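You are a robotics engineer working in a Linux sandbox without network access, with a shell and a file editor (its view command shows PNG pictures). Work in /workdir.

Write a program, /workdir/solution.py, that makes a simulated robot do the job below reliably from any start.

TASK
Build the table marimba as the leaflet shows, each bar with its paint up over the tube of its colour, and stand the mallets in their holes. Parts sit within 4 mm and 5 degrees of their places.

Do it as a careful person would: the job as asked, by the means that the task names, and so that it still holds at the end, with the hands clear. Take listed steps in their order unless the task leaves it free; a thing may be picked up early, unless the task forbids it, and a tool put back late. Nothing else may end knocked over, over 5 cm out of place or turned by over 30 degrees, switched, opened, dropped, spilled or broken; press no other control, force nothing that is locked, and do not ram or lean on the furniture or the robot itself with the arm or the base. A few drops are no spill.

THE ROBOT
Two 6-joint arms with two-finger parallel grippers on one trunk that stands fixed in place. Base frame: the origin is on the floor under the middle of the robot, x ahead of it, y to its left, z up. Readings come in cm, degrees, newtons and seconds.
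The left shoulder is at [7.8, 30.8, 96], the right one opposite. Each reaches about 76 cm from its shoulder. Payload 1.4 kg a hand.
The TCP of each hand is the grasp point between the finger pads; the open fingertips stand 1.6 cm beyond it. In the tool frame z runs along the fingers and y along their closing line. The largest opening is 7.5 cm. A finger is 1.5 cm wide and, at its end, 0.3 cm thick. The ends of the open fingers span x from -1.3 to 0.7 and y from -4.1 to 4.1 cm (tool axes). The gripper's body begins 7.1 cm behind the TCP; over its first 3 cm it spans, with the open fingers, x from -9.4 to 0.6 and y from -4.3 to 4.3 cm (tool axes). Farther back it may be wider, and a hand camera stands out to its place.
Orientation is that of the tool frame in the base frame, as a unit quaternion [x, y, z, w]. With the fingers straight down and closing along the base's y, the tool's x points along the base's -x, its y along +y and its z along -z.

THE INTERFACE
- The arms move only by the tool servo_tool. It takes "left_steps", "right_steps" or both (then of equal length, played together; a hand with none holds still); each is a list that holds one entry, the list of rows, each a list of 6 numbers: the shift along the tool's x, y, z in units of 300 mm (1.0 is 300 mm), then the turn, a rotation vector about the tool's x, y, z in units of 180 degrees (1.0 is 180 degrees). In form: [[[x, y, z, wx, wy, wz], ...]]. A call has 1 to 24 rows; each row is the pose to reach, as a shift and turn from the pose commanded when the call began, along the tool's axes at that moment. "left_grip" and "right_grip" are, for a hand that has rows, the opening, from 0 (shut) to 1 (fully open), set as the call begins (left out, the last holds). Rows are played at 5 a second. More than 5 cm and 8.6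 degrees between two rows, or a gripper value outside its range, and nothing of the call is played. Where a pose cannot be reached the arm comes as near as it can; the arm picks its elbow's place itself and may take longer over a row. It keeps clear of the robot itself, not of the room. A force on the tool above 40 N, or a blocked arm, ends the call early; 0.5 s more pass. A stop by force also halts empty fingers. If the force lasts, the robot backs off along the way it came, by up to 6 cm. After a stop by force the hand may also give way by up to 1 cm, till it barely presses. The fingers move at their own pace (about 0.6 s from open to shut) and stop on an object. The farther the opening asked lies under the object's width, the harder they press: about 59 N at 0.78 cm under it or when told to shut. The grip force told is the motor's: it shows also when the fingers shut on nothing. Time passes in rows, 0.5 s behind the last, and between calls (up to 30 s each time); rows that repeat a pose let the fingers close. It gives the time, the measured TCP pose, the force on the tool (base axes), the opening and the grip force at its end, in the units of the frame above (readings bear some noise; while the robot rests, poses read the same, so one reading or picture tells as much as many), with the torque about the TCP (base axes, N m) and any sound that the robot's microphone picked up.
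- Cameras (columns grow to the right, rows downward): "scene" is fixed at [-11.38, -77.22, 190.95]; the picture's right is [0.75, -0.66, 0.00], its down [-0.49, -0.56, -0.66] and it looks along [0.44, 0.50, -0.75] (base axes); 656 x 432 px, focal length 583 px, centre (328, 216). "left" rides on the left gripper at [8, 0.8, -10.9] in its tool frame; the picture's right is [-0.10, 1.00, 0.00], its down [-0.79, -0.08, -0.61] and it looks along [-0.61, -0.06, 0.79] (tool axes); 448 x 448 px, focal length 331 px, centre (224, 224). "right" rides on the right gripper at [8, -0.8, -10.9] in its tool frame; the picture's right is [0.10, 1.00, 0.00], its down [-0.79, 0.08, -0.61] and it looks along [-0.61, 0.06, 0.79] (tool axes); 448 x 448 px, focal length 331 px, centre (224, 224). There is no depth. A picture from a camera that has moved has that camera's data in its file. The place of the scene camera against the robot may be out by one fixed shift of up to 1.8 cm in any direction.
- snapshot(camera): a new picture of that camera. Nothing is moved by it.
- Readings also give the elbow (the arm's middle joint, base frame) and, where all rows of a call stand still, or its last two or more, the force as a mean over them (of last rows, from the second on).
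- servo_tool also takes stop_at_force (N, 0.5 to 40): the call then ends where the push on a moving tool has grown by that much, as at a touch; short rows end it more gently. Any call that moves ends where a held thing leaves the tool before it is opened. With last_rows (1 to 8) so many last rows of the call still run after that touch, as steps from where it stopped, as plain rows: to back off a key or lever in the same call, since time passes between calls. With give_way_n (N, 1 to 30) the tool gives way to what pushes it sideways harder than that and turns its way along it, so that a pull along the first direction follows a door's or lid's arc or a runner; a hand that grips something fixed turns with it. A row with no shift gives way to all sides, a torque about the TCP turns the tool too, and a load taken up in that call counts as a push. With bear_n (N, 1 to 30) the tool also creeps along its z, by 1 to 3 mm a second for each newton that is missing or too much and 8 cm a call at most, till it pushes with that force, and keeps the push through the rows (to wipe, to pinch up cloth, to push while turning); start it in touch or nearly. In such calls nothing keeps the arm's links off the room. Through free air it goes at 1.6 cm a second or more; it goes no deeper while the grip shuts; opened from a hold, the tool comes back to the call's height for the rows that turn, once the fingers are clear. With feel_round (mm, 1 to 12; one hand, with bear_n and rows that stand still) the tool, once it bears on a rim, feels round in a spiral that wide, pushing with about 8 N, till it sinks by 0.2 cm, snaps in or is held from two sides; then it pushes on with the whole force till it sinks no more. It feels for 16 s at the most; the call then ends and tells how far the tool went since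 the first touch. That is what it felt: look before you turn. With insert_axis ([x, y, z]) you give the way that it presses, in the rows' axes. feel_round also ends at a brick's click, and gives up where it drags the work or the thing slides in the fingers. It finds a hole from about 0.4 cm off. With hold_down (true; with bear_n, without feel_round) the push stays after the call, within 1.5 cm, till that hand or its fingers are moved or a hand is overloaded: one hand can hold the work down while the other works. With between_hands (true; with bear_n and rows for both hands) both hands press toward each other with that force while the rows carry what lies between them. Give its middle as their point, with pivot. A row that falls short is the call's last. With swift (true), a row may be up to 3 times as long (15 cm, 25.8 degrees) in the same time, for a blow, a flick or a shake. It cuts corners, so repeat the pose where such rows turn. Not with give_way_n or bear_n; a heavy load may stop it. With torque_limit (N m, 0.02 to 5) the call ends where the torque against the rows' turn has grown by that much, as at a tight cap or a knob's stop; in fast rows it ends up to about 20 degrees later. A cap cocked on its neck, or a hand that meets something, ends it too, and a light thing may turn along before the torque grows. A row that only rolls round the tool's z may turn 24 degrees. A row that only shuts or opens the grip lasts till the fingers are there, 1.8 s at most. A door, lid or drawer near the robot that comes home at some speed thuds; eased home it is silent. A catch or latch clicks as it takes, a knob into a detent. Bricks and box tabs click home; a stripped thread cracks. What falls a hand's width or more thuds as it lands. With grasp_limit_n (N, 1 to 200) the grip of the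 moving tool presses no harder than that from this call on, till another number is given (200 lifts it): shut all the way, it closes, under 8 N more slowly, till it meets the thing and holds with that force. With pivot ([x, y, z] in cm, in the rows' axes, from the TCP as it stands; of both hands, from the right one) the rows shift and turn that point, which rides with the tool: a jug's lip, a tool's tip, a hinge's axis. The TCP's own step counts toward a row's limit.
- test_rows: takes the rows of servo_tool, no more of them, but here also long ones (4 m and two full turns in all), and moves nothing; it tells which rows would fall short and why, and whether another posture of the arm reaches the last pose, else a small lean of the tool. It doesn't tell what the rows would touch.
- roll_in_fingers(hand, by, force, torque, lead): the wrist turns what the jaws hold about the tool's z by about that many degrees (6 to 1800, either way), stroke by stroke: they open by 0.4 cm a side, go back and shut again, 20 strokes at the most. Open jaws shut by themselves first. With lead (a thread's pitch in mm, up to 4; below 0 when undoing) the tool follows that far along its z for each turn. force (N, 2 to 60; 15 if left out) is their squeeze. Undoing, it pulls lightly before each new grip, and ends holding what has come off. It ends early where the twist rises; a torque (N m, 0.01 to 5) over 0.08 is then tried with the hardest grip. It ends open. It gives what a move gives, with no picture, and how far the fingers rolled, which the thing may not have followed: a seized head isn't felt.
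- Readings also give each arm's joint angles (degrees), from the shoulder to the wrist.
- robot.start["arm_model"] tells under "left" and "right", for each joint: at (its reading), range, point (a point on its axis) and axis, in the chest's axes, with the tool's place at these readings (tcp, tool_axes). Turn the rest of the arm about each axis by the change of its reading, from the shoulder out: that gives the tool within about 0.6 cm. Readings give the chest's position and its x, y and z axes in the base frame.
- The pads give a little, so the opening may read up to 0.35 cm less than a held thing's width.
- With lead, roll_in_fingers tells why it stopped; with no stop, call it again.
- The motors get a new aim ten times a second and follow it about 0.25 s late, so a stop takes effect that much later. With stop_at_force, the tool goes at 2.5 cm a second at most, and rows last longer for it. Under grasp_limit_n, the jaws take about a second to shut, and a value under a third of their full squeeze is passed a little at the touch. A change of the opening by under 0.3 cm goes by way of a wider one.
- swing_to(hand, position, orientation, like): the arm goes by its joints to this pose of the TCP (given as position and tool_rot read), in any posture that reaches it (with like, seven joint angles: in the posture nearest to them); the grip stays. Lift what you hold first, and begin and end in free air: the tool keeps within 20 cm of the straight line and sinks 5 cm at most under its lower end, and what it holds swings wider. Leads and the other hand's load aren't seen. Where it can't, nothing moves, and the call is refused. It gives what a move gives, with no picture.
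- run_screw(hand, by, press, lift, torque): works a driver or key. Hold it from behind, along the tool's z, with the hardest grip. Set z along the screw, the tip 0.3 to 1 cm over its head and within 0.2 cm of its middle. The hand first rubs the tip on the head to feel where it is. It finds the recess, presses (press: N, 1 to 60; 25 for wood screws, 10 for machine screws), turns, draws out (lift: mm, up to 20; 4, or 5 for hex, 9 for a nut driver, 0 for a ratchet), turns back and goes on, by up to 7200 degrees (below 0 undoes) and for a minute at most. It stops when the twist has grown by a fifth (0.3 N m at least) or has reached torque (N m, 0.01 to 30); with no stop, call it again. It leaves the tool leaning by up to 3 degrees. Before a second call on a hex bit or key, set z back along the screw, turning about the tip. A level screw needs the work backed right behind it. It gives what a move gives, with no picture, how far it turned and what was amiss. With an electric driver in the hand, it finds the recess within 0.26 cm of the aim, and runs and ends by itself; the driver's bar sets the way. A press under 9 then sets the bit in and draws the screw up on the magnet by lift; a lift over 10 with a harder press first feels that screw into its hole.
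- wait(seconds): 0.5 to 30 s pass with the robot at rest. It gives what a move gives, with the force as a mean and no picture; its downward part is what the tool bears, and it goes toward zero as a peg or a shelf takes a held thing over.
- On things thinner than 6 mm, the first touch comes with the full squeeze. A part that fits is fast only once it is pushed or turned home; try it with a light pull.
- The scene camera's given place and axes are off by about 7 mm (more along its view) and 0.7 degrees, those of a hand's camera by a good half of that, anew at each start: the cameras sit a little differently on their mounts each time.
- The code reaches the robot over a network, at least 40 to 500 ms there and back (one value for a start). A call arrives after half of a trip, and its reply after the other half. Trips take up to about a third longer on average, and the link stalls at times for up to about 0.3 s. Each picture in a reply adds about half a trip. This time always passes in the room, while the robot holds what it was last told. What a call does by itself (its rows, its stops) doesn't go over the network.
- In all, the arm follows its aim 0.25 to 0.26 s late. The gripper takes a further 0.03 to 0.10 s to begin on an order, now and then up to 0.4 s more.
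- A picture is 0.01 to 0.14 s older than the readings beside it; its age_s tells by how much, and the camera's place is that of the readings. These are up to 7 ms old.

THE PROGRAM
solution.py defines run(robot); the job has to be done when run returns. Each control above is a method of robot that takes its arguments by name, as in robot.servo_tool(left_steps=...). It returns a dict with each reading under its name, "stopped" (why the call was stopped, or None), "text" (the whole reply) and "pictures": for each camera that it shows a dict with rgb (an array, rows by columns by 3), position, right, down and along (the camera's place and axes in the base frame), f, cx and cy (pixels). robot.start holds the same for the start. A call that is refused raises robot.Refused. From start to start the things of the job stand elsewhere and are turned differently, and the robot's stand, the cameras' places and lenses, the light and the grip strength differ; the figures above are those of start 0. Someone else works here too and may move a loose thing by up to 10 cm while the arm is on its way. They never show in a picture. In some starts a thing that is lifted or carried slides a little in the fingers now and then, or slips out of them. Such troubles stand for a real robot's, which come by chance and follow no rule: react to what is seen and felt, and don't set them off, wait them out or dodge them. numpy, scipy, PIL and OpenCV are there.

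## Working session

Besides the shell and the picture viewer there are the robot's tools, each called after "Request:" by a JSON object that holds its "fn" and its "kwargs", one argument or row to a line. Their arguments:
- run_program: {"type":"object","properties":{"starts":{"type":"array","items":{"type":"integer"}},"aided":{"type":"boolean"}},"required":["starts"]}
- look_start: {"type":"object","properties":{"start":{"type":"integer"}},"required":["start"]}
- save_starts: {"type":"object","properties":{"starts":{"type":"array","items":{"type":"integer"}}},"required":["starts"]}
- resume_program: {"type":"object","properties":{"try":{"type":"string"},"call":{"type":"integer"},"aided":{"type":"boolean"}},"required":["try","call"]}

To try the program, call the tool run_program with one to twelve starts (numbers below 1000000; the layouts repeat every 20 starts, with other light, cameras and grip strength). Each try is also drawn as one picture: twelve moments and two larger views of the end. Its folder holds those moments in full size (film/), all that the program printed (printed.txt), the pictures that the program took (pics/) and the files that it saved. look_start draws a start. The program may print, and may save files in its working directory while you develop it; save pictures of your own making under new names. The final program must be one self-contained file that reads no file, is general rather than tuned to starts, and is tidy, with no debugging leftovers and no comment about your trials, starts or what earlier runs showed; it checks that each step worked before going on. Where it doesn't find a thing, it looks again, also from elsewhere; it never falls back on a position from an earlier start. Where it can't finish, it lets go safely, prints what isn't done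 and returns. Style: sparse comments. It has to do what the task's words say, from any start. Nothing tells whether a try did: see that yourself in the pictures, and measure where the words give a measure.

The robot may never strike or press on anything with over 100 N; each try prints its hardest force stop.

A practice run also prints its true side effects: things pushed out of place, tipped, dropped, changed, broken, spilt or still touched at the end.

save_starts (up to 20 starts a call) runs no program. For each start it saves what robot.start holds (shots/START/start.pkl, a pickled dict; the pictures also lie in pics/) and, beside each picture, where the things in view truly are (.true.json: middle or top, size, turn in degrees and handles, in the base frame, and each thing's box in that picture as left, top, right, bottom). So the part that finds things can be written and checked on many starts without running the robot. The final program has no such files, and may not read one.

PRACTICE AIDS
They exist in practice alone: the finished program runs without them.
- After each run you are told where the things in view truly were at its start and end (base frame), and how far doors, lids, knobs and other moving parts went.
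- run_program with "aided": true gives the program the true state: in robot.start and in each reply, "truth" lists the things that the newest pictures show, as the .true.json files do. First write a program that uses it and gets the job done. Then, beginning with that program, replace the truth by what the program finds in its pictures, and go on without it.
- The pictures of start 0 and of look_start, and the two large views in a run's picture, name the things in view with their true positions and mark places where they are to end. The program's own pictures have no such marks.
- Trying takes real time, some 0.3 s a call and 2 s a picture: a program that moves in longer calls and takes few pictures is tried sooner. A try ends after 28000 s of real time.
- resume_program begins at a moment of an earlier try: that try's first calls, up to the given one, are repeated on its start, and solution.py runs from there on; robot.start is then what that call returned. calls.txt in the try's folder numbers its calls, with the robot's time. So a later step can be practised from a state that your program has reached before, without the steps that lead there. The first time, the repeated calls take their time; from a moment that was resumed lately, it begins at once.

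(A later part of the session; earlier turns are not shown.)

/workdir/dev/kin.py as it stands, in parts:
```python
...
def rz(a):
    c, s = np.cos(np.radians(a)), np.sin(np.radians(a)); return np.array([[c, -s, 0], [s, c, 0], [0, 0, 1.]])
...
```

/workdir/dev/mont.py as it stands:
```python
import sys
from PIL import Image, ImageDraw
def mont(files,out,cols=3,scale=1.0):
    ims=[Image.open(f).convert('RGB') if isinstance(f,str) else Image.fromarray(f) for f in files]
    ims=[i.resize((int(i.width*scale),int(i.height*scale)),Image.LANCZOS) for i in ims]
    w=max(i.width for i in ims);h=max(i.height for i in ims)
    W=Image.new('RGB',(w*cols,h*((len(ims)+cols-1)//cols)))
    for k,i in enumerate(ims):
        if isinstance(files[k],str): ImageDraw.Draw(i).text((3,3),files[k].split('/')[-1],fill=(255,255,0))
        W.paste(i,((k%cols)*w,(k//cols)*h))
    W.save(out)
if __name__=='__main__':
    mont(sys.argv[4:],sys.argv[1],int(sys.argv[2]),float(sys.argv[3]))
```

Request:
{"fn": "run_program", "kwargs": {
  "starts": [0],
  "aided": true
}}

```text
start 0: the program ran to its end; ended at 130 s after 135 calls; force stops 1, the hardest at 40 N; side effects: none; picture: runs/004_start0/film.png
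truly, at the start (base frame, cm): marimba frame middle [63.3, -0.7, 80.5], turned -99.0 degrees; pin rail middle [44.7, -1.2, 76.2], turned -94.0 degrees; marimba mallet middle [38.4, 13.9, 76.6], turned -3.0 degrees; pin rail middle [49.2, -1.0, 76.2], turned -90.0 degrees; marimba mallet middle [37.8, -10.4, 76.6], turned -5.0 degrees; red-rimmed bamboo tube middle [45.0, 32.7, 78.2], turned -89.0 degrees; red-tipped marimba bar middle [64.4, 35.8, 74.9], turned 2.0 degrees; orange-rimmed bamboo tube middle [44.0, 25.2, 77.8], turned -90.0 degrees; orange-tipped marimba bar middle [72.7, -38.0, 74.9], turned 9.0 degrees; yellow-rimmed bamboo tube middle [44.0, -38.4, 77.4], turned -90.0 degrees; yellow-tipped marimba bar middle [50.6, 35.3, 74.9], turned 1.0 degrees; green-rimmed bamboo tube middle [42.5, 48.1, 77.2], turned -69.0 degrees; green-tipped marimba bar middle [72.1, 34.0, 74.9], turned -10.0 degrees; teal-rimmed bamboo tube middle [38.6, -26.9, 76.9], turned -80.0 degrees; teal-tipped marimba bar middle [50.4, -34.3, 74.9], turned 3.0 degrees; blue-rimmed bamboo tube middle [39.2, 30.8, 76.6], turned -90.0 degrees
truly, at the end (base frame, cm): marimba frame middle [63.0, -1.1, 80.5], turned -100.0 degrees; pin rail middle [44.7, -1.2, 76.2], turned -94.0 degrees; marimba mallet middle [38.4, 13.9, 76.6], turned -3.0 degrees; pin rail middle [49.2, -1.0, 76.2], turned -90.0 degrees; marimba mallet middle [37.8, -10.4, 76.6], turned -5.0 degrees; red-rimmed bamboo tube middle [45.0, 32.7, 78.2], turned -89.0 degrees; red-tipped marimba bar middle [64.4, 35.8, 74.9], turned 2.0 degrees; orange-rimmed bamboo tube middle [44.0, 25.2, 77.8], turned -90.0 degrees; orange-tipped marimba bar middle [72.7, -38.0, 74.9], turned 9.0 degrees; yellow-rimmed bamboo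 tube middle [44.0, -38.4, 77.4], turned -90.0 degrees; yellow-tipped marimba bar middle [50.6, 35.3, 74.9], turned 1.0 degrees; green-rimmed bamboo tube middle [42.5, 48.1, 77.2], turned -69.0 degrees; green-tipped marimba bar middle [72.1, 34.0, 74.9], turned -10.0 degrees; teal-rimmed bamboo tube middle [38.6, -26.9, 76.9], turned -80.0 degrees; teal-tipped marimba bar middle [50.4, -34.3, 74.9], turned 3.0 degrees; blue-rimmed bamboo tube middle [39.2, 30.8, 76.6], turned -90.0 degrees
tops so far: 1, the hardest at 40 N
snap 54 l
visit [54, 16, 86] 0 9
left t=109.0 real=1.2 cmd=[54. 16. 86.] err=[-0.01 -0.17  0.21] rot=[ 0.56 -0.4   0.16] f=[-2.6  0.7  0.1] w=7.5 g=0.0 stop=None
   >> stops so far: 1, the hardest at 40 N
snap 55 l
visit [50, 16, 83] 0 0
left t=110.5 real=1.1 cmd=[50. 16. 83.] err=[0.25 0.   0.26] rot=[ 0.23 -0.57 -0.23] f=[ 1.6 -0.4  0.8] w=7.5 g=0.1 stop=None
   >> stops so far: 1, the hardest at 40 N
snap 56 l
visit [50, 8, 82] 0 4
left t=112.2 real=1.1 cmd=[50.  8. 82.] err=[-0.07  0.06  0.49] rot=[-0.55 -0.13 -0.59] f=[-2.7  0.3 -0.1] w=7.5 g=0.0 stop=None
   >> stops so far: 1, the hardest at 40 N
snap 57 l
visit [42, 14, 84] 0 0
left t=113.9 real=1.1 cmd=[42. 14. 84.] err=[-0.23 -0.06 -0.51] rot=[0.57 0.23 0.11] f=[ 0.4 -0.5 -0.5] w=7.5 g=0.1 stop=None
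   >> stops so far: 1, the hardest at 40 N
snap 58 l
visit [42, 28, 87] 0 0
left t=115.8 real=1.2 cmd=[42. 28. 87.] err=[-0.04  0.   -0.18] rot=[0.69 0.34 0.34] f=[ 0.5 -0.9 -0.2] w=7.5 g=0.0 stop=None
   >> stops so far: 1, the hardest at 40 N
snap 59 l
visit [46, 38, 87] 0 0
left t=117.5 real=1.1 cmd=[46. 38. 87.] err=[-0.33 -0.03  0.29] rot=[ 0.69 -0.11  0.23] f=[-1.6 -0.9 -1. ] w=7.5 g=0.0 stop=None
   >> stops so far: 1, the hardest at 40 N
snap 60 l
visit [55, 35, 87] 0 8
left t=119.2 real=1.1 cmd=[55. 35. 87.] err=[0.04 0.55 0.75] rot=[ 0.59 -0.6  -0.19] f=[-2.9  0.   0.5] w=7.5 g=0.1 stop=None
   >> stops so far: 1, the hardest at 40 N
snap 61 l
visit [62, 35, 82] 0 21
left t=120.8 real=1.3 cmd=[62. 35. 82.] err=[-0.09  0.29  0.79] rot=[0.45 0.02 0.08] f=[-2.1 -0.5  0.3] w=7.5 g=0.2 stop=None
   >> stops so far: 1, the hardest at 40 N
snap 62 l
visit [60, 35, 90] 0 22
left t=122.5 real=1.1 cmd=[60. 35. 90.] err=[ 0.29  0.08 -0.36] rot=[ 0.45 -0.6   0.09] f=[ 1.9 -0.6  0. ] w=7.5 g=0.1 stop=None
   >> stops so far: 1, the hardest at 40 N
snap 63 l
visit [70, 35, 80] 0 40
left t=124.5 real=1.4 cmd=[70. 35. 80.] err=[-0.47  0.42  0.26] rot=[0.36 0.59 0.01] f=[ 0.5 -1.   0.8] w=7.5 g=0.0 stop=None
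   >> stops so far: 1, the hardest at 40 N
snap 64 l
visit [50, 35, 95] 0 6
left t=127.0 real=1.6 cmd=[50. 35. 95.] err=[ 0.09 -0.52 -0.64] rot=[-0.47  0.27  0.2 ] f=[ 0.8  0.8 -0.3] w=7.5 g=0.0 stop=None
   >> stops so far: 1, the hardest at 40 N
snap 65 l
visit [30, 45, 98] 0 5
left t=129.4 real=1.5 cmd=[30. 45. 98.] err=[ 0.53  0.25 -0.43] rot=[ 0.57 -0.16  0.14] f=[1.  1.  1.2] w=7.5 g=0.1 stop=None
   >> stops so far: 1, the hardest at 40 N
snap 66 
snap 67 scene
```

```bash
cd /workdir; grep -v "stops so far" runs/004_start0/printed.txt | grep -B4 -A8 -E "stop=[^N]|>>|MARGIN" | cut -c1-330 | head -50
python3 - <<'E'
import pickle,sys; sys.path.insert(0,'dev')
from mont import mont
L=pickle.load(open('runs/004_start0/log.pkl','rb'))
mont([L[i]['pic']['rgb'][::-1,::-1].copy() for i in [3,4,5,6,40,41]],'tmp/a.png',3,1.45)
E
```

```text
visit [54, -16, 86] 0 9
right t=41.2 real=2.0 cmd=[ 54. -16.  86.] err=[-0.64  0.93  0.68] rot=[0.91 0.62 0.19] f=[-1.1  1.7  1.1] w=7.48 g=0.0 stop=None
snap 21 r
visit [50, -16, 82] 0 0
right t=42.5 real=1.4 cmd=[ 50. -16.  82.] err=[2.69 0.82 3.93] rot=[ 0.57 -6.88  0.23] f=[-0.2  0.8 -0.1] w=7.5 g=0.1 stop=stopped in row 3 (right hand): the force on the tool passed its limit at 40 N (the readings are from after the stop); the commanded pose is now the measured one
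   >> stopped in row 3 (right hand): the force on the tool passed its limit at 40 N (the readings are from after the stop); the commanded pose is now the measured one
snap 22 r
visit [50, -8, 82] 0 4
right t=43.9 real=1.6 cmd=[50. -8. 82.] err=[2.99 1.09 4.93] rot=[ 1.82 -8.52  0.52] f=[-1.2 -0.8  0.2] w=7.5 g=0.1 stop=None
snap 23 r
visit [50, 0, 82] 0 15
right t=45.2 real=1.6 cmd=[50.  0. 82.] err=[ 2.48 -1.28  3.53] rot=[ 0.17 -3.19  0.48] f=[0.5 0.  0.2] w=7.5 g=0.0 stop=None
   >> right hand out of reach, approached as far as the arm can: row 2 (row 2: the arm can't take that pose from this posture; short by 2.1 cm and 3.0 degrees)
snap 24 r
visit [50, -18, 83] 50 0
right t=47.9 real=3.0 cmd=[ 50. -18.  83.] err=[2.5  1.76 3.53] rot=[ 4.79 -4.85  2.56] f=[-2.2  5.5  2.6] w=7.48 g=0.0 stop=None
snap 25 r
visit [42, -18, 84] 0 0
right t=50.6 real=3.6 cmd=[ 42. -18.  84.] err=[ 2.57 -1.16  2.83] rot=[ 0.8  -3.9   1.03] f=[ 2.3 -0.5 -0.4] w=7.5 g=0.0 stop=None
snap 26 r
visit [42, -10, 83] 0 0
--
right t=61.6 real=1.5 cmd=[ 42. -34.  92.] err=[ 2.34 -1.61  2.63] rot=[ 0.69 -5.04  0.34] f=[1.4 0.5 0.7] w=7.5 g=0.0 stop=None
snap 31 r
visit [55, -35, 83] 0 5
right t=63.3 real=1.4 cmd=[ 55. -35.  83.] err=[ 0.99 -1.49  4.82] rot=[ 0.67 -4.06  0.49] f=[-1.1 -0.3  0. ] w=7.5 g=0.1 stop=None
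   >> right hand out of reach, approached as far as the arm can: row 4 (row 4: the arm can't take that pose from this posture; short by 1.8 cm and 1.0 degrees)
snap 32 r
visit [62, -35, 80] 0 20
right t=65.0 real=1.3 cmd=[ 62. -35.  80.] err=[ 1.03 -1.48  5.06] rot=[ 0.5  -4.13  0.44] f=[ 0.9 -0.1  0.4] w=7.5 g=0.1 stop=None
snap 33 r
visit [60, -35, 90] 0 22
right t=66.7 real=1.5 cmd=[ 60. -35.  90.] err=[ 0.43 -1.27  5.6 ] rot=[ 0.61 -4.35  0.47] f=[-1.1  0.4  0.1] w=7.5 g=0.0 stop=None
snap 34 r
visit [70, -37, 80] 0 40
```

View /workdir/tmp/a.png

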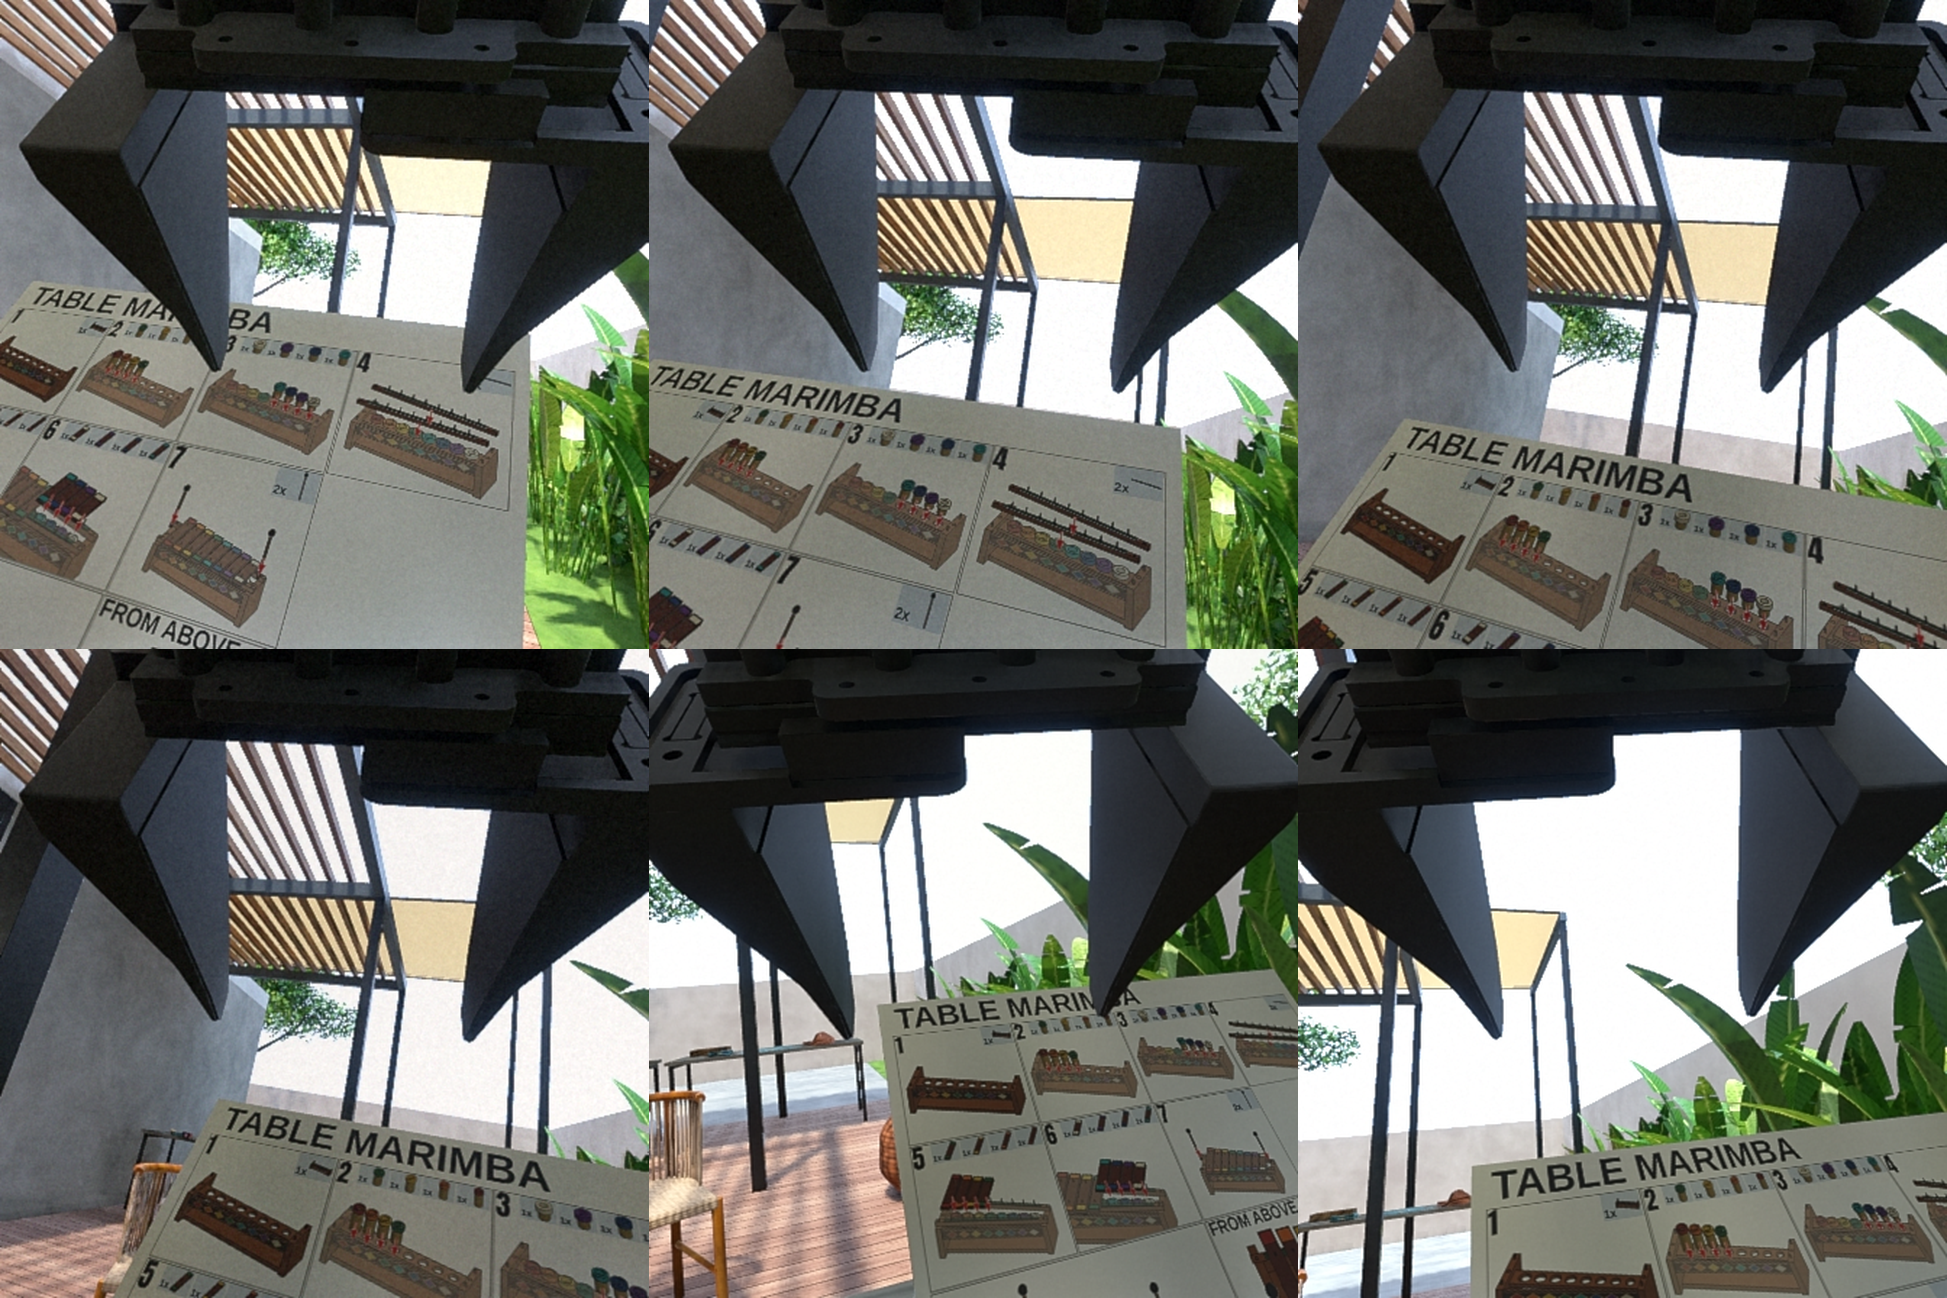

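```bash
cd /workdir; python3 - <<'E'
import pickle,sys; sys.path.insert(0,'dev')
from mont import mont
L=pickle.load(open('runs/004_start0/log.pkl','rb'))
mont([L[i]['pic']['rgb'][::-1,::-1].copy() for i in [9,12,13,14,16,18,27,28,43,46,48,53]],'tmp/a.png',4,1.1)
E
```

```text
(no output)
```

View /workdir/tmp/a.png

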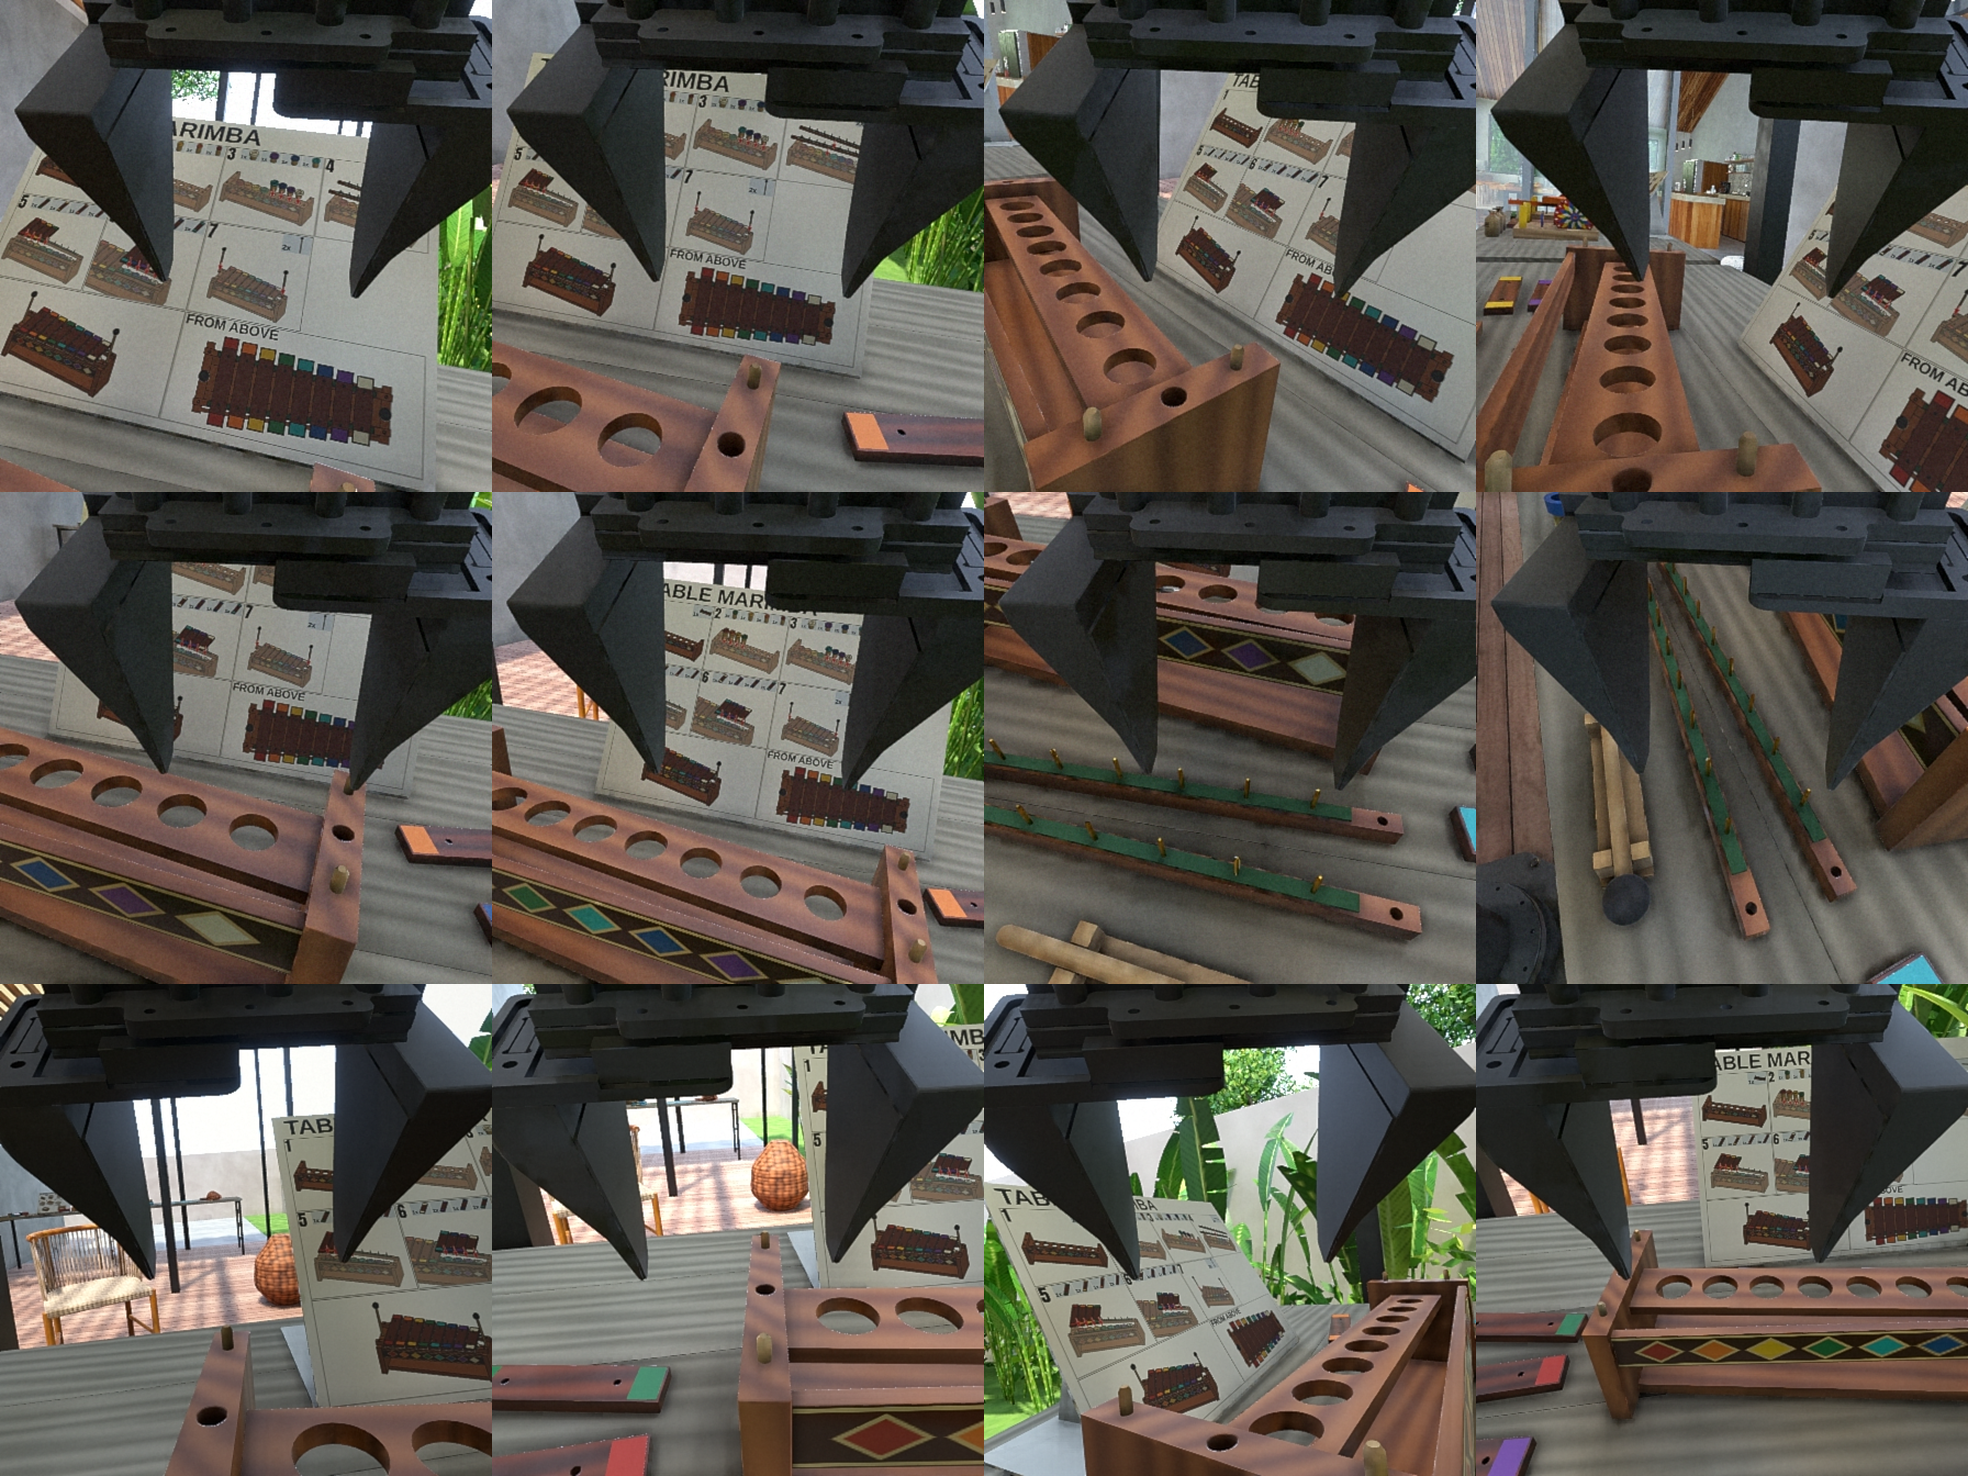

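```bash
cd /workdir; cat > dev/grid.py <<'E'
import cv2, numpy as np
def grid(rgb, s=2.2, box=None, gamma=0.75):
    """upright view (picture turned by 180 deg) with ticks in upright pixel coords"""
    im=rgb[::-1,::-1]; x0,y0,x1,y1=box or (0,0,im.shape[1],im.shape[0])
    im=(255*(im[y0:y1,x0:x1]/255.)**gamma).astype(np.uint8)
    im=cv2.resize(im,None,fx=s,fy=s,interpolation=cv2.INTER_CUBIC)
    for x in range(0,450,50):
        for y in range(0,450,50):
            cv2.drawMarker(im,(int((x-x0+.5)*s),int((y-y0+.5)*s)),(0,255,255),cv2.MARKER_CROSS,7,1)
        cv2.putText(im,str(x),(int((x-x0)*s)+3,12),0,.4,(255,255,0),1); cv2.putText(im,str(x),(2,int((x-y0)*s)-3),0,.4,(255,255,0),1)
    return im
E
python3 - <<'E'
import pickle,sys; sys.path.insert(0,'dev')
from mont import mont
from grid import grid
L=pickle.load(open('runs/004_start0/log.pkl','rb'))
mont([grid(L[i]['pic']['rgb'],2.1,(0,148,448,448)) for i in [1,18,38,53]],'tmp/a.png',2,1)
E
```

```text
(no output)
```

View /workdir/tmp/a.png

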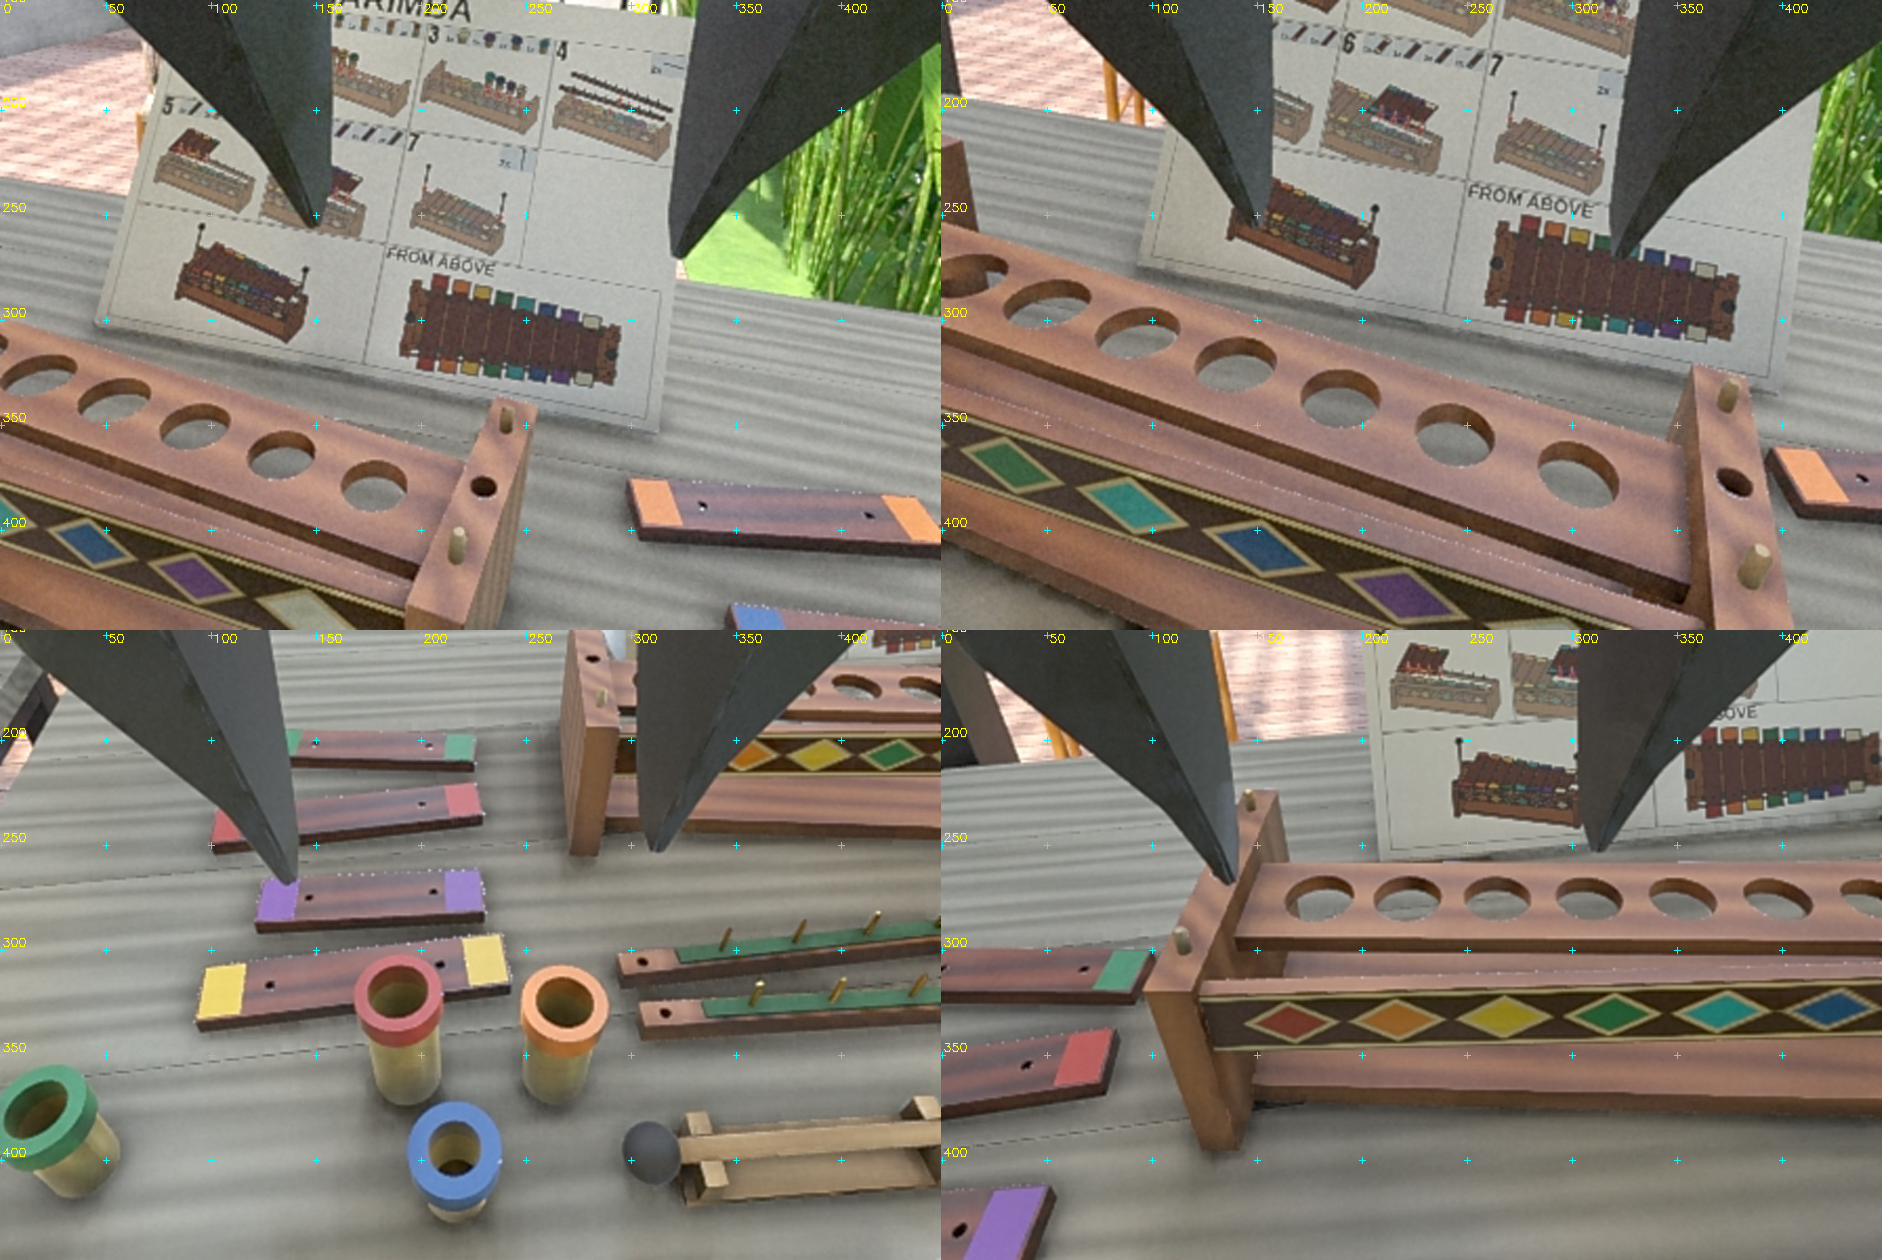

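```bash
cd /workdir/dev; cat > fit0.py <<'E'
import pickle, numpy as np
from kin import *
from scipy.optimize import least_squares
np.set_printoptions(suppress=True,precision=2,linewidth=200)
L=pickle.load(open('../runs/004_start0/log.pkl','rb'))
obs={18:((941,0),dict(h7=(1578,474),h6=(1455,435),h5=(1340,399),h4=(1236,364),h3=(1138,333),h2=(1047,304),Rfi=(1693,366),Rfo=(1747,377),Rm=(1735,482),Rdf=(1727,405),Rdn=(1750,578),d3=(1010,464),d4=(1130,505),d5=(1262,549),d6=(1404,596))),
1:((0,0),dict(h7=(374,486),h6=(281,455),h5=(195,426),h4=(114,400),h3=(38,375),Rfi=(497,398),Rfo=(537,407),Rm=(484,487),Rdf=(505,428),Rdn=(457,558),Rni=(406,612),d5=(90,545),d6=(193,580))),
53:((941,630),dict(h0=(1319,899),h1=(1407,899),h2=(1497,899),h3=(1589,899),h4=(1683,898),h5=(1778,898),Lfo=(1238,790),Lfi=(1278,791),Lno=(1145,989),Lni=(1199,991),Bno=(1201,1150),Bni=(1243,1150),Ldn=(1185,950),Ldf=(1250,806),d0=(1289,1022),d1=(1396,1019),d2=(1504,1016),d3=(1613,1013),d4=(1723,1011),d5=(1833,1008))),
38:((0,630),dict(Lno=(582,727),Lni=(618,727),Bno=(569,855),Bni=(598,855),Lm=(592,659),Ldn=(600,703),d1=(745,754),d2=(820,754),d3=(893,753)))}
P0=dict(pitch=4.5,zs=8.5,H=11.2,th=2.,wR=5.6,dL=5.5,dR=3.7,dx=-5.8,ds=-0.04,dz=7.,dp=4.5,wL=7.65)
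def pts(P):
    D={}
    for i in range(8):
        y=(3.5-i); D[f'h{i}']=(0,y*P['pitch'],P['zs']); D[f'd{i}']=(P['dx']+P['ds']*y*P['dp'],y*P['dp'],P['dz'])
    for n,s,w,d in(('L',1,P['wL'],P['dL']),('R',-1,P['wR'],P['dR'])):
        for a,sx in(('f',1),('n',-1)):
            D[n+a+'o']=(sx*w,s*21,P['H']);D[n+a+'i']=(sx*w,s*(21-P['th']),P['H']);D[n+'d'+a]=(sx*d,s*(21-P['th']/2),P['H'])
        D[n+'m']=(0,s*(21-P['th']/2),P['H'])
    D['Bno']=(-P['wL'],21,0);D['Bni']=(-P['wL'],21-P['th'],0)
    return D
def res(x):
    P=dict(zip(P0,x)); D=pts(P); r=[(P['wL']-7.65)*20]
    for k,(i,(o,ob)) in enumerate(obs.items()):
        c=L[i]['pic']; e=x[len(P0)+6*k:][:6]; Q=Rot.from_rotvec(e[3:],degrees=True).as_matrix()
        C=Q@np.c_[c['right'],c['down'],c['along']]; p=L[i]['p']+Q@(c['position']-L[i]['p'])+e[:3]
        F,t=(rz(-9),np.array([63.3,-.7,74.3])) if i<22 else (rz(-10),np.array([63.0,-1.1,74.3]))
        for n,uv in ob.items():
            X=C.T@(F@D[n]+t-p); u=X[:2]/X[2]*331.4+224
            r+=list(u-(448-((np.array(uv)-o)/2.1+[0,148])))
        r+=list(e/[.5,.5,.5,4,4,4])
    return np.array(r)
s=least_squares(res,np.r_[list(P0.values()),np.zeros(24)],loss='soft_l1')
print({k:round(v,3) for k,v in zip(P0,s.x)}); print(s.x[len(P0):].reshape(-1,6)); print(np.std(s.fun),np.abs(s.fun).max())
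E
python3 fit0.py
```

```text
{'pitch': np.float64(4.405), 'zs': np.float64(9.236), 'H': np.float64(10.992), 'th': np.float64(1.993), 'wR': np.float64(5.554), 'dL': np.float64(5.4), 'dR': np.float64(3.421), 'dx': np.float64(-6.376), 'ds': np.float64(-0.047), 'dz': np.float64(8.683), 'dp': np.float64(4.432), 'wL': np.float64(7.58)}
[[-0.3   0.2  -0.47 -3.27  0.88  3.73]
 [-0.02  0.31 -0.29 -3.08  1.97  3.54]
 [-0.21  0.21 -0.05 -0.34 -0.41 -1.5 ]
 [-0.09 -0.2   0.23 -0.12 -1.   -0.8 ]]
0.6756895712300368 3.8767504588371082
```

```bash
cd /workdir/dev; cat > vis0.py <<'E'
import numpy as np, cv2
from scipy.spatial.transform import Rotation as Rot
from kin import *

def pose(R=None, p=(0, 0, 0)):
    T = np.eye(4); T[:3, :3] = np.eye(3) if R is None else R; T[:3, 3] = p; return T
def inv(T): return pose(T[:3, :3].T, -T[:3, :3].T @ T[:3, 3])
def app(T, X): return np.asarray(X, float) @ T[:3, :3].T + T[:3, 3]
def twist(x, about):
    Q = Rot.from_rotvec(x[3:]).as_matrix(); return pose(Q, about - Q @ about + x[:3])

class Model:
    def __init__(s): s.X, s.D, s.tag, s.solids, s.rods, s.balls = [], [], [], [], [], []
    def line(s, a, b, tag='', step=.25, n=None):
        a, b = np.array(a, float), np.array(b, float)
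        n = n or max(1, int(round(np.linalg.norm(b - a) / step)))
        for k in range(n):
            s.X.append(a + (b - a) * (k + .5) / n); s.D.append((b - a) / n); s.tag.append(tag)
    def loop(s, P, tag='', step=.25, n=None):
        for a, b in zip(P, np.roll(P, -1, 0)): s.line(a, b, tag, step, n)
    def circle(s, c, r, tag='', n=32):
        for a in np.arange(n) * 2 * np.pi / n:
            s.X.append(np.array(c) + r * np.array([np.cos(a), np.sin(a), 0])); s.D.append(r * 2 * np.pi / n * np.array([-np.sin(a), np.cos(a), 0])); s.tag.append(tag)
    def prism(s, xy, z0, z1, tag='', n=None, edges=True):
        lo, hi = np.c_[xy, np.full(len(xy), z0)], np.c_[xy, np.full(len(xy), z1)]
        s.solid(np.r_[lo, hi])
        if edges:
            s.loop(lo, tag + '.lo', n=n and n[0]); s.loop(hi, tag + '.hi', n=n and n[0])
            for a, b in zip(lo, hi): s.line(a, b, tag + '.up', n=n and n[1])
    def box(s, x0, x1, y0, y1, z0, z1, tag='', n=None, edges=True):
        s.prism(np.array([[x0, y0], [x1, y0], [x1, y1], [x0, y1]]), z0, z1, tag, n, edges)
    def solid(s, V):
        from scipy.spatial import ConvexHull
        s.solids.append(np.unique(ConvexHull(V).equations.round(6), axis=0))
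    def rod(s, xy, z0, z1, r, tag='', n=6, solid=False):
        s.rods.append((np.array([*xy, z0]), np.array([*xy, z1]), r, tag, n))
        if solid:
            a = np.arange(16) * np.pi / 8
            s.prism(np.c_[np.cos(a), np.sin(a)] * r * .985 + xy, z0, z1, edges=False)
    def done(s):
        s.X, s.D, s.tag = np.array(s.X).reshape(-1, 3), np.array(s.D).reshape(-1, 3), np.array(s.tag); return s
    def points(s, eye):
        X, D, tag = [s.X], [s.D], [s.tag]
        for a, b, r, t, n in s.rods:
            v = (eye - a)[:2]; d = np.linalg.norm(v); v = v / d; c = min(r / d, 1); w = np.array([-v[1], v[0]])
            for sg in (1, -1):
                o = np.r_[r * (c * v + sg * np.sqrt(1 - c * c) * w), 0]
                X.append(a + o + (b - a) * ((np.arange(n) + .5) / n)[:, None]); D.append(np.tile((b - a) / n * sg, (n, 1))); tag.append([t] * n)
        for c, r, t in s.balls:
            v = eye - c; d = np.linalg.norm(v); v /= d; u = np.cross(v, [.3, .5, .81]); u /= np.linalg.norm(u); w = np.cross(v, u)
            a = np.arange(32)[:, None] * np.pi / 16; rr = r * np.sqrt(1 - (r / d) ** 2)
            X.append(c + v * r * r / d + rr * (np.cos(a) * u + np.sin(a) * w)); D.append(rr * np.pi / 16 * (np.cos(a) * w - np.sin(a) * u)); tag.append([t] * 32)
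        return np.concatenate(X), np.concatenate(D), np.concatenate(tag)

def hidden(eye, X, solids, skin=.03):
    out = np.zeros(len(X), bool); V = X - eye
    for E in solids:
        a = -(E[:, :3] @ eye + E[:, 3] + skin); b = V @ E[:, :3].T
        t = a / np.where(np.abs(b) < 1e-9, 1e-9, b)
        out |= np.maximum(np.where(b < 0, t, 0).max(1), 0) < np.where(b >= 0, t, 1).min(1).clip(max=1)
    return out

class View:
    def __init__(s, pic):
        s.rgb = pic['rgb']; s.f = pic['f']; s.c = np.array([pic['cx'], pic['cy']]) - .5
        R = Rot.from_matrix(np.c_[pic['right'], pic['down'], pic['along']]).as_matrix()
        s.T0 = pose(R, pic['position']); s.T = s.T0.copy()
        s.im = cv2.GaussianBlur(np.log(s.rgb.astype(np.float32) + 25), (0, 0), .7)
        s.mask = np.ones(s.rgb.shape[:2], bool); s.k1 = 0.
    def proj(s, X):
        Y = app(inv(s.T), X); u = Y[..., :2] / np.maximum(Y[..., 2:], 1e-3)
        return u * (1 + s.k1 * (u * u).sum(-1, keepdims=True).clip(max=2)) * s.f + s.c, Y[..., 2]
    def select(s, parts, k):
        m, T = parts[k]; X, D, tag = m.points(app(inv(T), s.T[:3, 3])); W = app(T, X)
        u, z = s.proj(W); d = s.proj(W + D @ T[:3, :3].T * .01)[0] - u; ln = np.linalg.norm(d, axis=1) * 100
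        h, w = s.mask.shape; ok = (z > 2) & (u[:, 0] > 3) & (u[:, 0] < w - 4) & (u[:, 1] > 3) & (u[:, 1] < h - 4) & (ln > 1e-3)
        i = np.nonzero(ok)[0]; i = i[s.mask[u[i, 1].round().astype(int), u[i, 0].round().astype(int)]]
        for mm, TT in parts:
            Ti = inv(TT); i = i[~hidden(app(Ti, s.T[:3, 3]), app(Ti, W[i]), mm.solids)]
        t = d[i] / np.linalg.norm(d[i], axis=1)[:, None]
        return dict(i=i, X=X[i], u=u[i], n=np.c_[t[:, 1], -t[:, 0]], w=np.minimum(ln[i] / 4, 1), tag=tag[i])
    def profile(s, u, n, r):
        k = np.arange(-r - .5, r + .6, .5); t = np.c_[-n[:, 1], n[:, 0]]; S = 0
        for o in (-1.2, 0, 1.2):
            P = ((u + o * t)[:, None] + k[:, None] * n[:, None]).astype(np.float32)
            S = S + cv2.remap(s.im, P[..., 0], P[..., 1], cv2.INTER_LINEAR, borderMode=cv2.BORDER_REPLICATE) / 3
        G = S[:, 2:] - S[:, :-2]; g = G.mean(2)
        return k[1:-1], np.sqrt(g * g + 4 * ((G - g[..., None]) ** 2).mean(2))
    def match(s, u, n, r):
        k, g = s.profile(u, n, r)
        pk = np.zeros_like(g); pk[:, 1:-1] = np.where((g[:, 1:-1] >= g[:, 2:]) & (g[:, 1:-1] > g[:, :-2]), g[:, 1:-1], 0)
        j = (np.minimum(pk, .15 + .2 * pk) * np.exp(-.5 * (k / (.7 * r)) ** 2)).argmax(1).clip(1, len(k) - 2); a = np.arange(len(u))
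        l, m, h = g[a, j - 1], g[a, j], g[a, j + 1]
        return k[j] + .25 * ((l - h) / np.minimum(l - 2 * m + h, -1e-6)).clip(-1, 1), pk[a, j]
    def oriented(s):
        if not hasattr(s, 'ori'):
            gx, gy = cv2.Sobel(s.im, cv2.CV_32F, 1, 0) / 8, cv2.Sobel(s.im, cv2.CV_32F, 0, 1) / 8; s.ori = []
            for a in np.arange(8) * np.pi / 8:
                def mag(G): g = G.mean(2); return np.sqrt(g * g + 4 * ((G - g[..., None]) ** 2).mean(2))
                e = np.maximum(mag(gx * np.cos(a) + gy * np.sin(a)) - 1.2 * mag(gy * np.cos(a) - gx * np.sin(a)), 0)
                e = cv2.GaussianBlur(cv2.dilate((np.minimum(e, .08) / .08 * s.mask).astype(np.float32), np.ones((3, 3))), (0, 0), 1.2)
                e = (e - cv2.GaussianBlur(e, (0, 0), 8)) * s.mask
                s.ori.append(np.pad(e, 100))
            s.ori = np.array(s.ori)
        return s.ori

def draw(v, parts, s=2, gamma=.75, flip=True):
    im = cv2.resize((255 * (v.rgb / 255.) ** gamma).astype(np.uint8), None, fx=s, fy=s, interpolation=cv2.INTER_CUBIC)
    for k in range(len(parts)):
        for u in v.select(parts, k)['u']:
            x, y = ((u + .5) * s - .5).round().astype(int); im[y, x] = (0, 255, 0); im[y, x + 1] = (0, 255, 0)
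    return im[::-1, ::-1].copy() if flip else im
E
cat > mod0.py <<'E'
from vis0 import *
FP=dict(pitch=4.4,zs=9.2,ts=.9,ws=2.9,rh=1.63,H=11.,th=2.,Y=21.,wL=7.67,wR=5.67,dL=5.47,dR=3.47,dy=20.,dr=.3,dh=1.0,rm=.55,
 fx=-6.4,fs=-.05,ft=1.,fz0=7.2,fz1=10.2,dz=8.7,dw=1.5,dv=.8,dp=4.4,bw=4.,b0=.5,b1=1.5)
def frame(P):
    globals().update(P); m=Model(); yi=Y-th
    m.box(-wL,wL,yi,Y,0,H,'endL',(30,30)); m.box(-wR,wR,-Y,-yi,0,H,'endR',(24,30))
    m.box(-ws,ws,-yi,yi,zs-ts,zs,'shelf',(80,2)); m.box(-bw,bw,-yi,yi,b0,b1,'base',(80,2))
    m.prism(np.array([[fx-fs*yi,-yi],[fx-fs*yi+ft,-yi],[fx+fs*yi+ft,yi],[fx+fs*yi,yi]]),fz0,fz1,'front',(80,8))
    for i in range(8):
        m.circle((0,(3.5-i)*pitch,zs),rh,'hole'); y=(3.5-i)*dp
        m.loop(np.array([[fx+fs*(y+a),y+a,dz+b] for a,b in((dw,0),(0,dv),(-dw,0),(0,-dv))]),'dia',n=5)
    for s,d in((1,dL),(-1,dR)):
        m.circle((0,s*dy,H),rm,'mh',16)
        for x in(d,-d): m.rod((x,s*dy),H+.1,H+dh,dr,'dowel',4)
    return m.done()
E
cat > t1.py <<'E'
from mod0 import *
import pickle
from mont import mont
L=pickle.load(open('../runs/004_start0/log.pkl','rb'))
E={18:[-0.3,0.2,-0.47,-3.27,0.88,3.73],53:[-0.21,0.21,-0.05,-0.34,-0.41,-1.5],46:[-0.21,0.21,-0.05,-0.34,-0.41,-1.5],14:[-0.3,0.2,-0.47,-3.27,0.88,3.73]}
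out=[]
for i,e in E.items():
    v=View(L[i]['pic']); v.T=twist(np.r_[e[:3],np.radians(e[3:])],L[i]['p'])@v.T0
    T=pose(rz(-9),[63.3,-.7,74.3]) if i<22 else pose(rz(-10),[63.0,-1.1,74.3])
    out.append(draw(v,[(frame(FP),T)])[330:])
mont(out,'../tmp/a.png',2,1)
E
python3 t1.py
```

```text
(no output)
```

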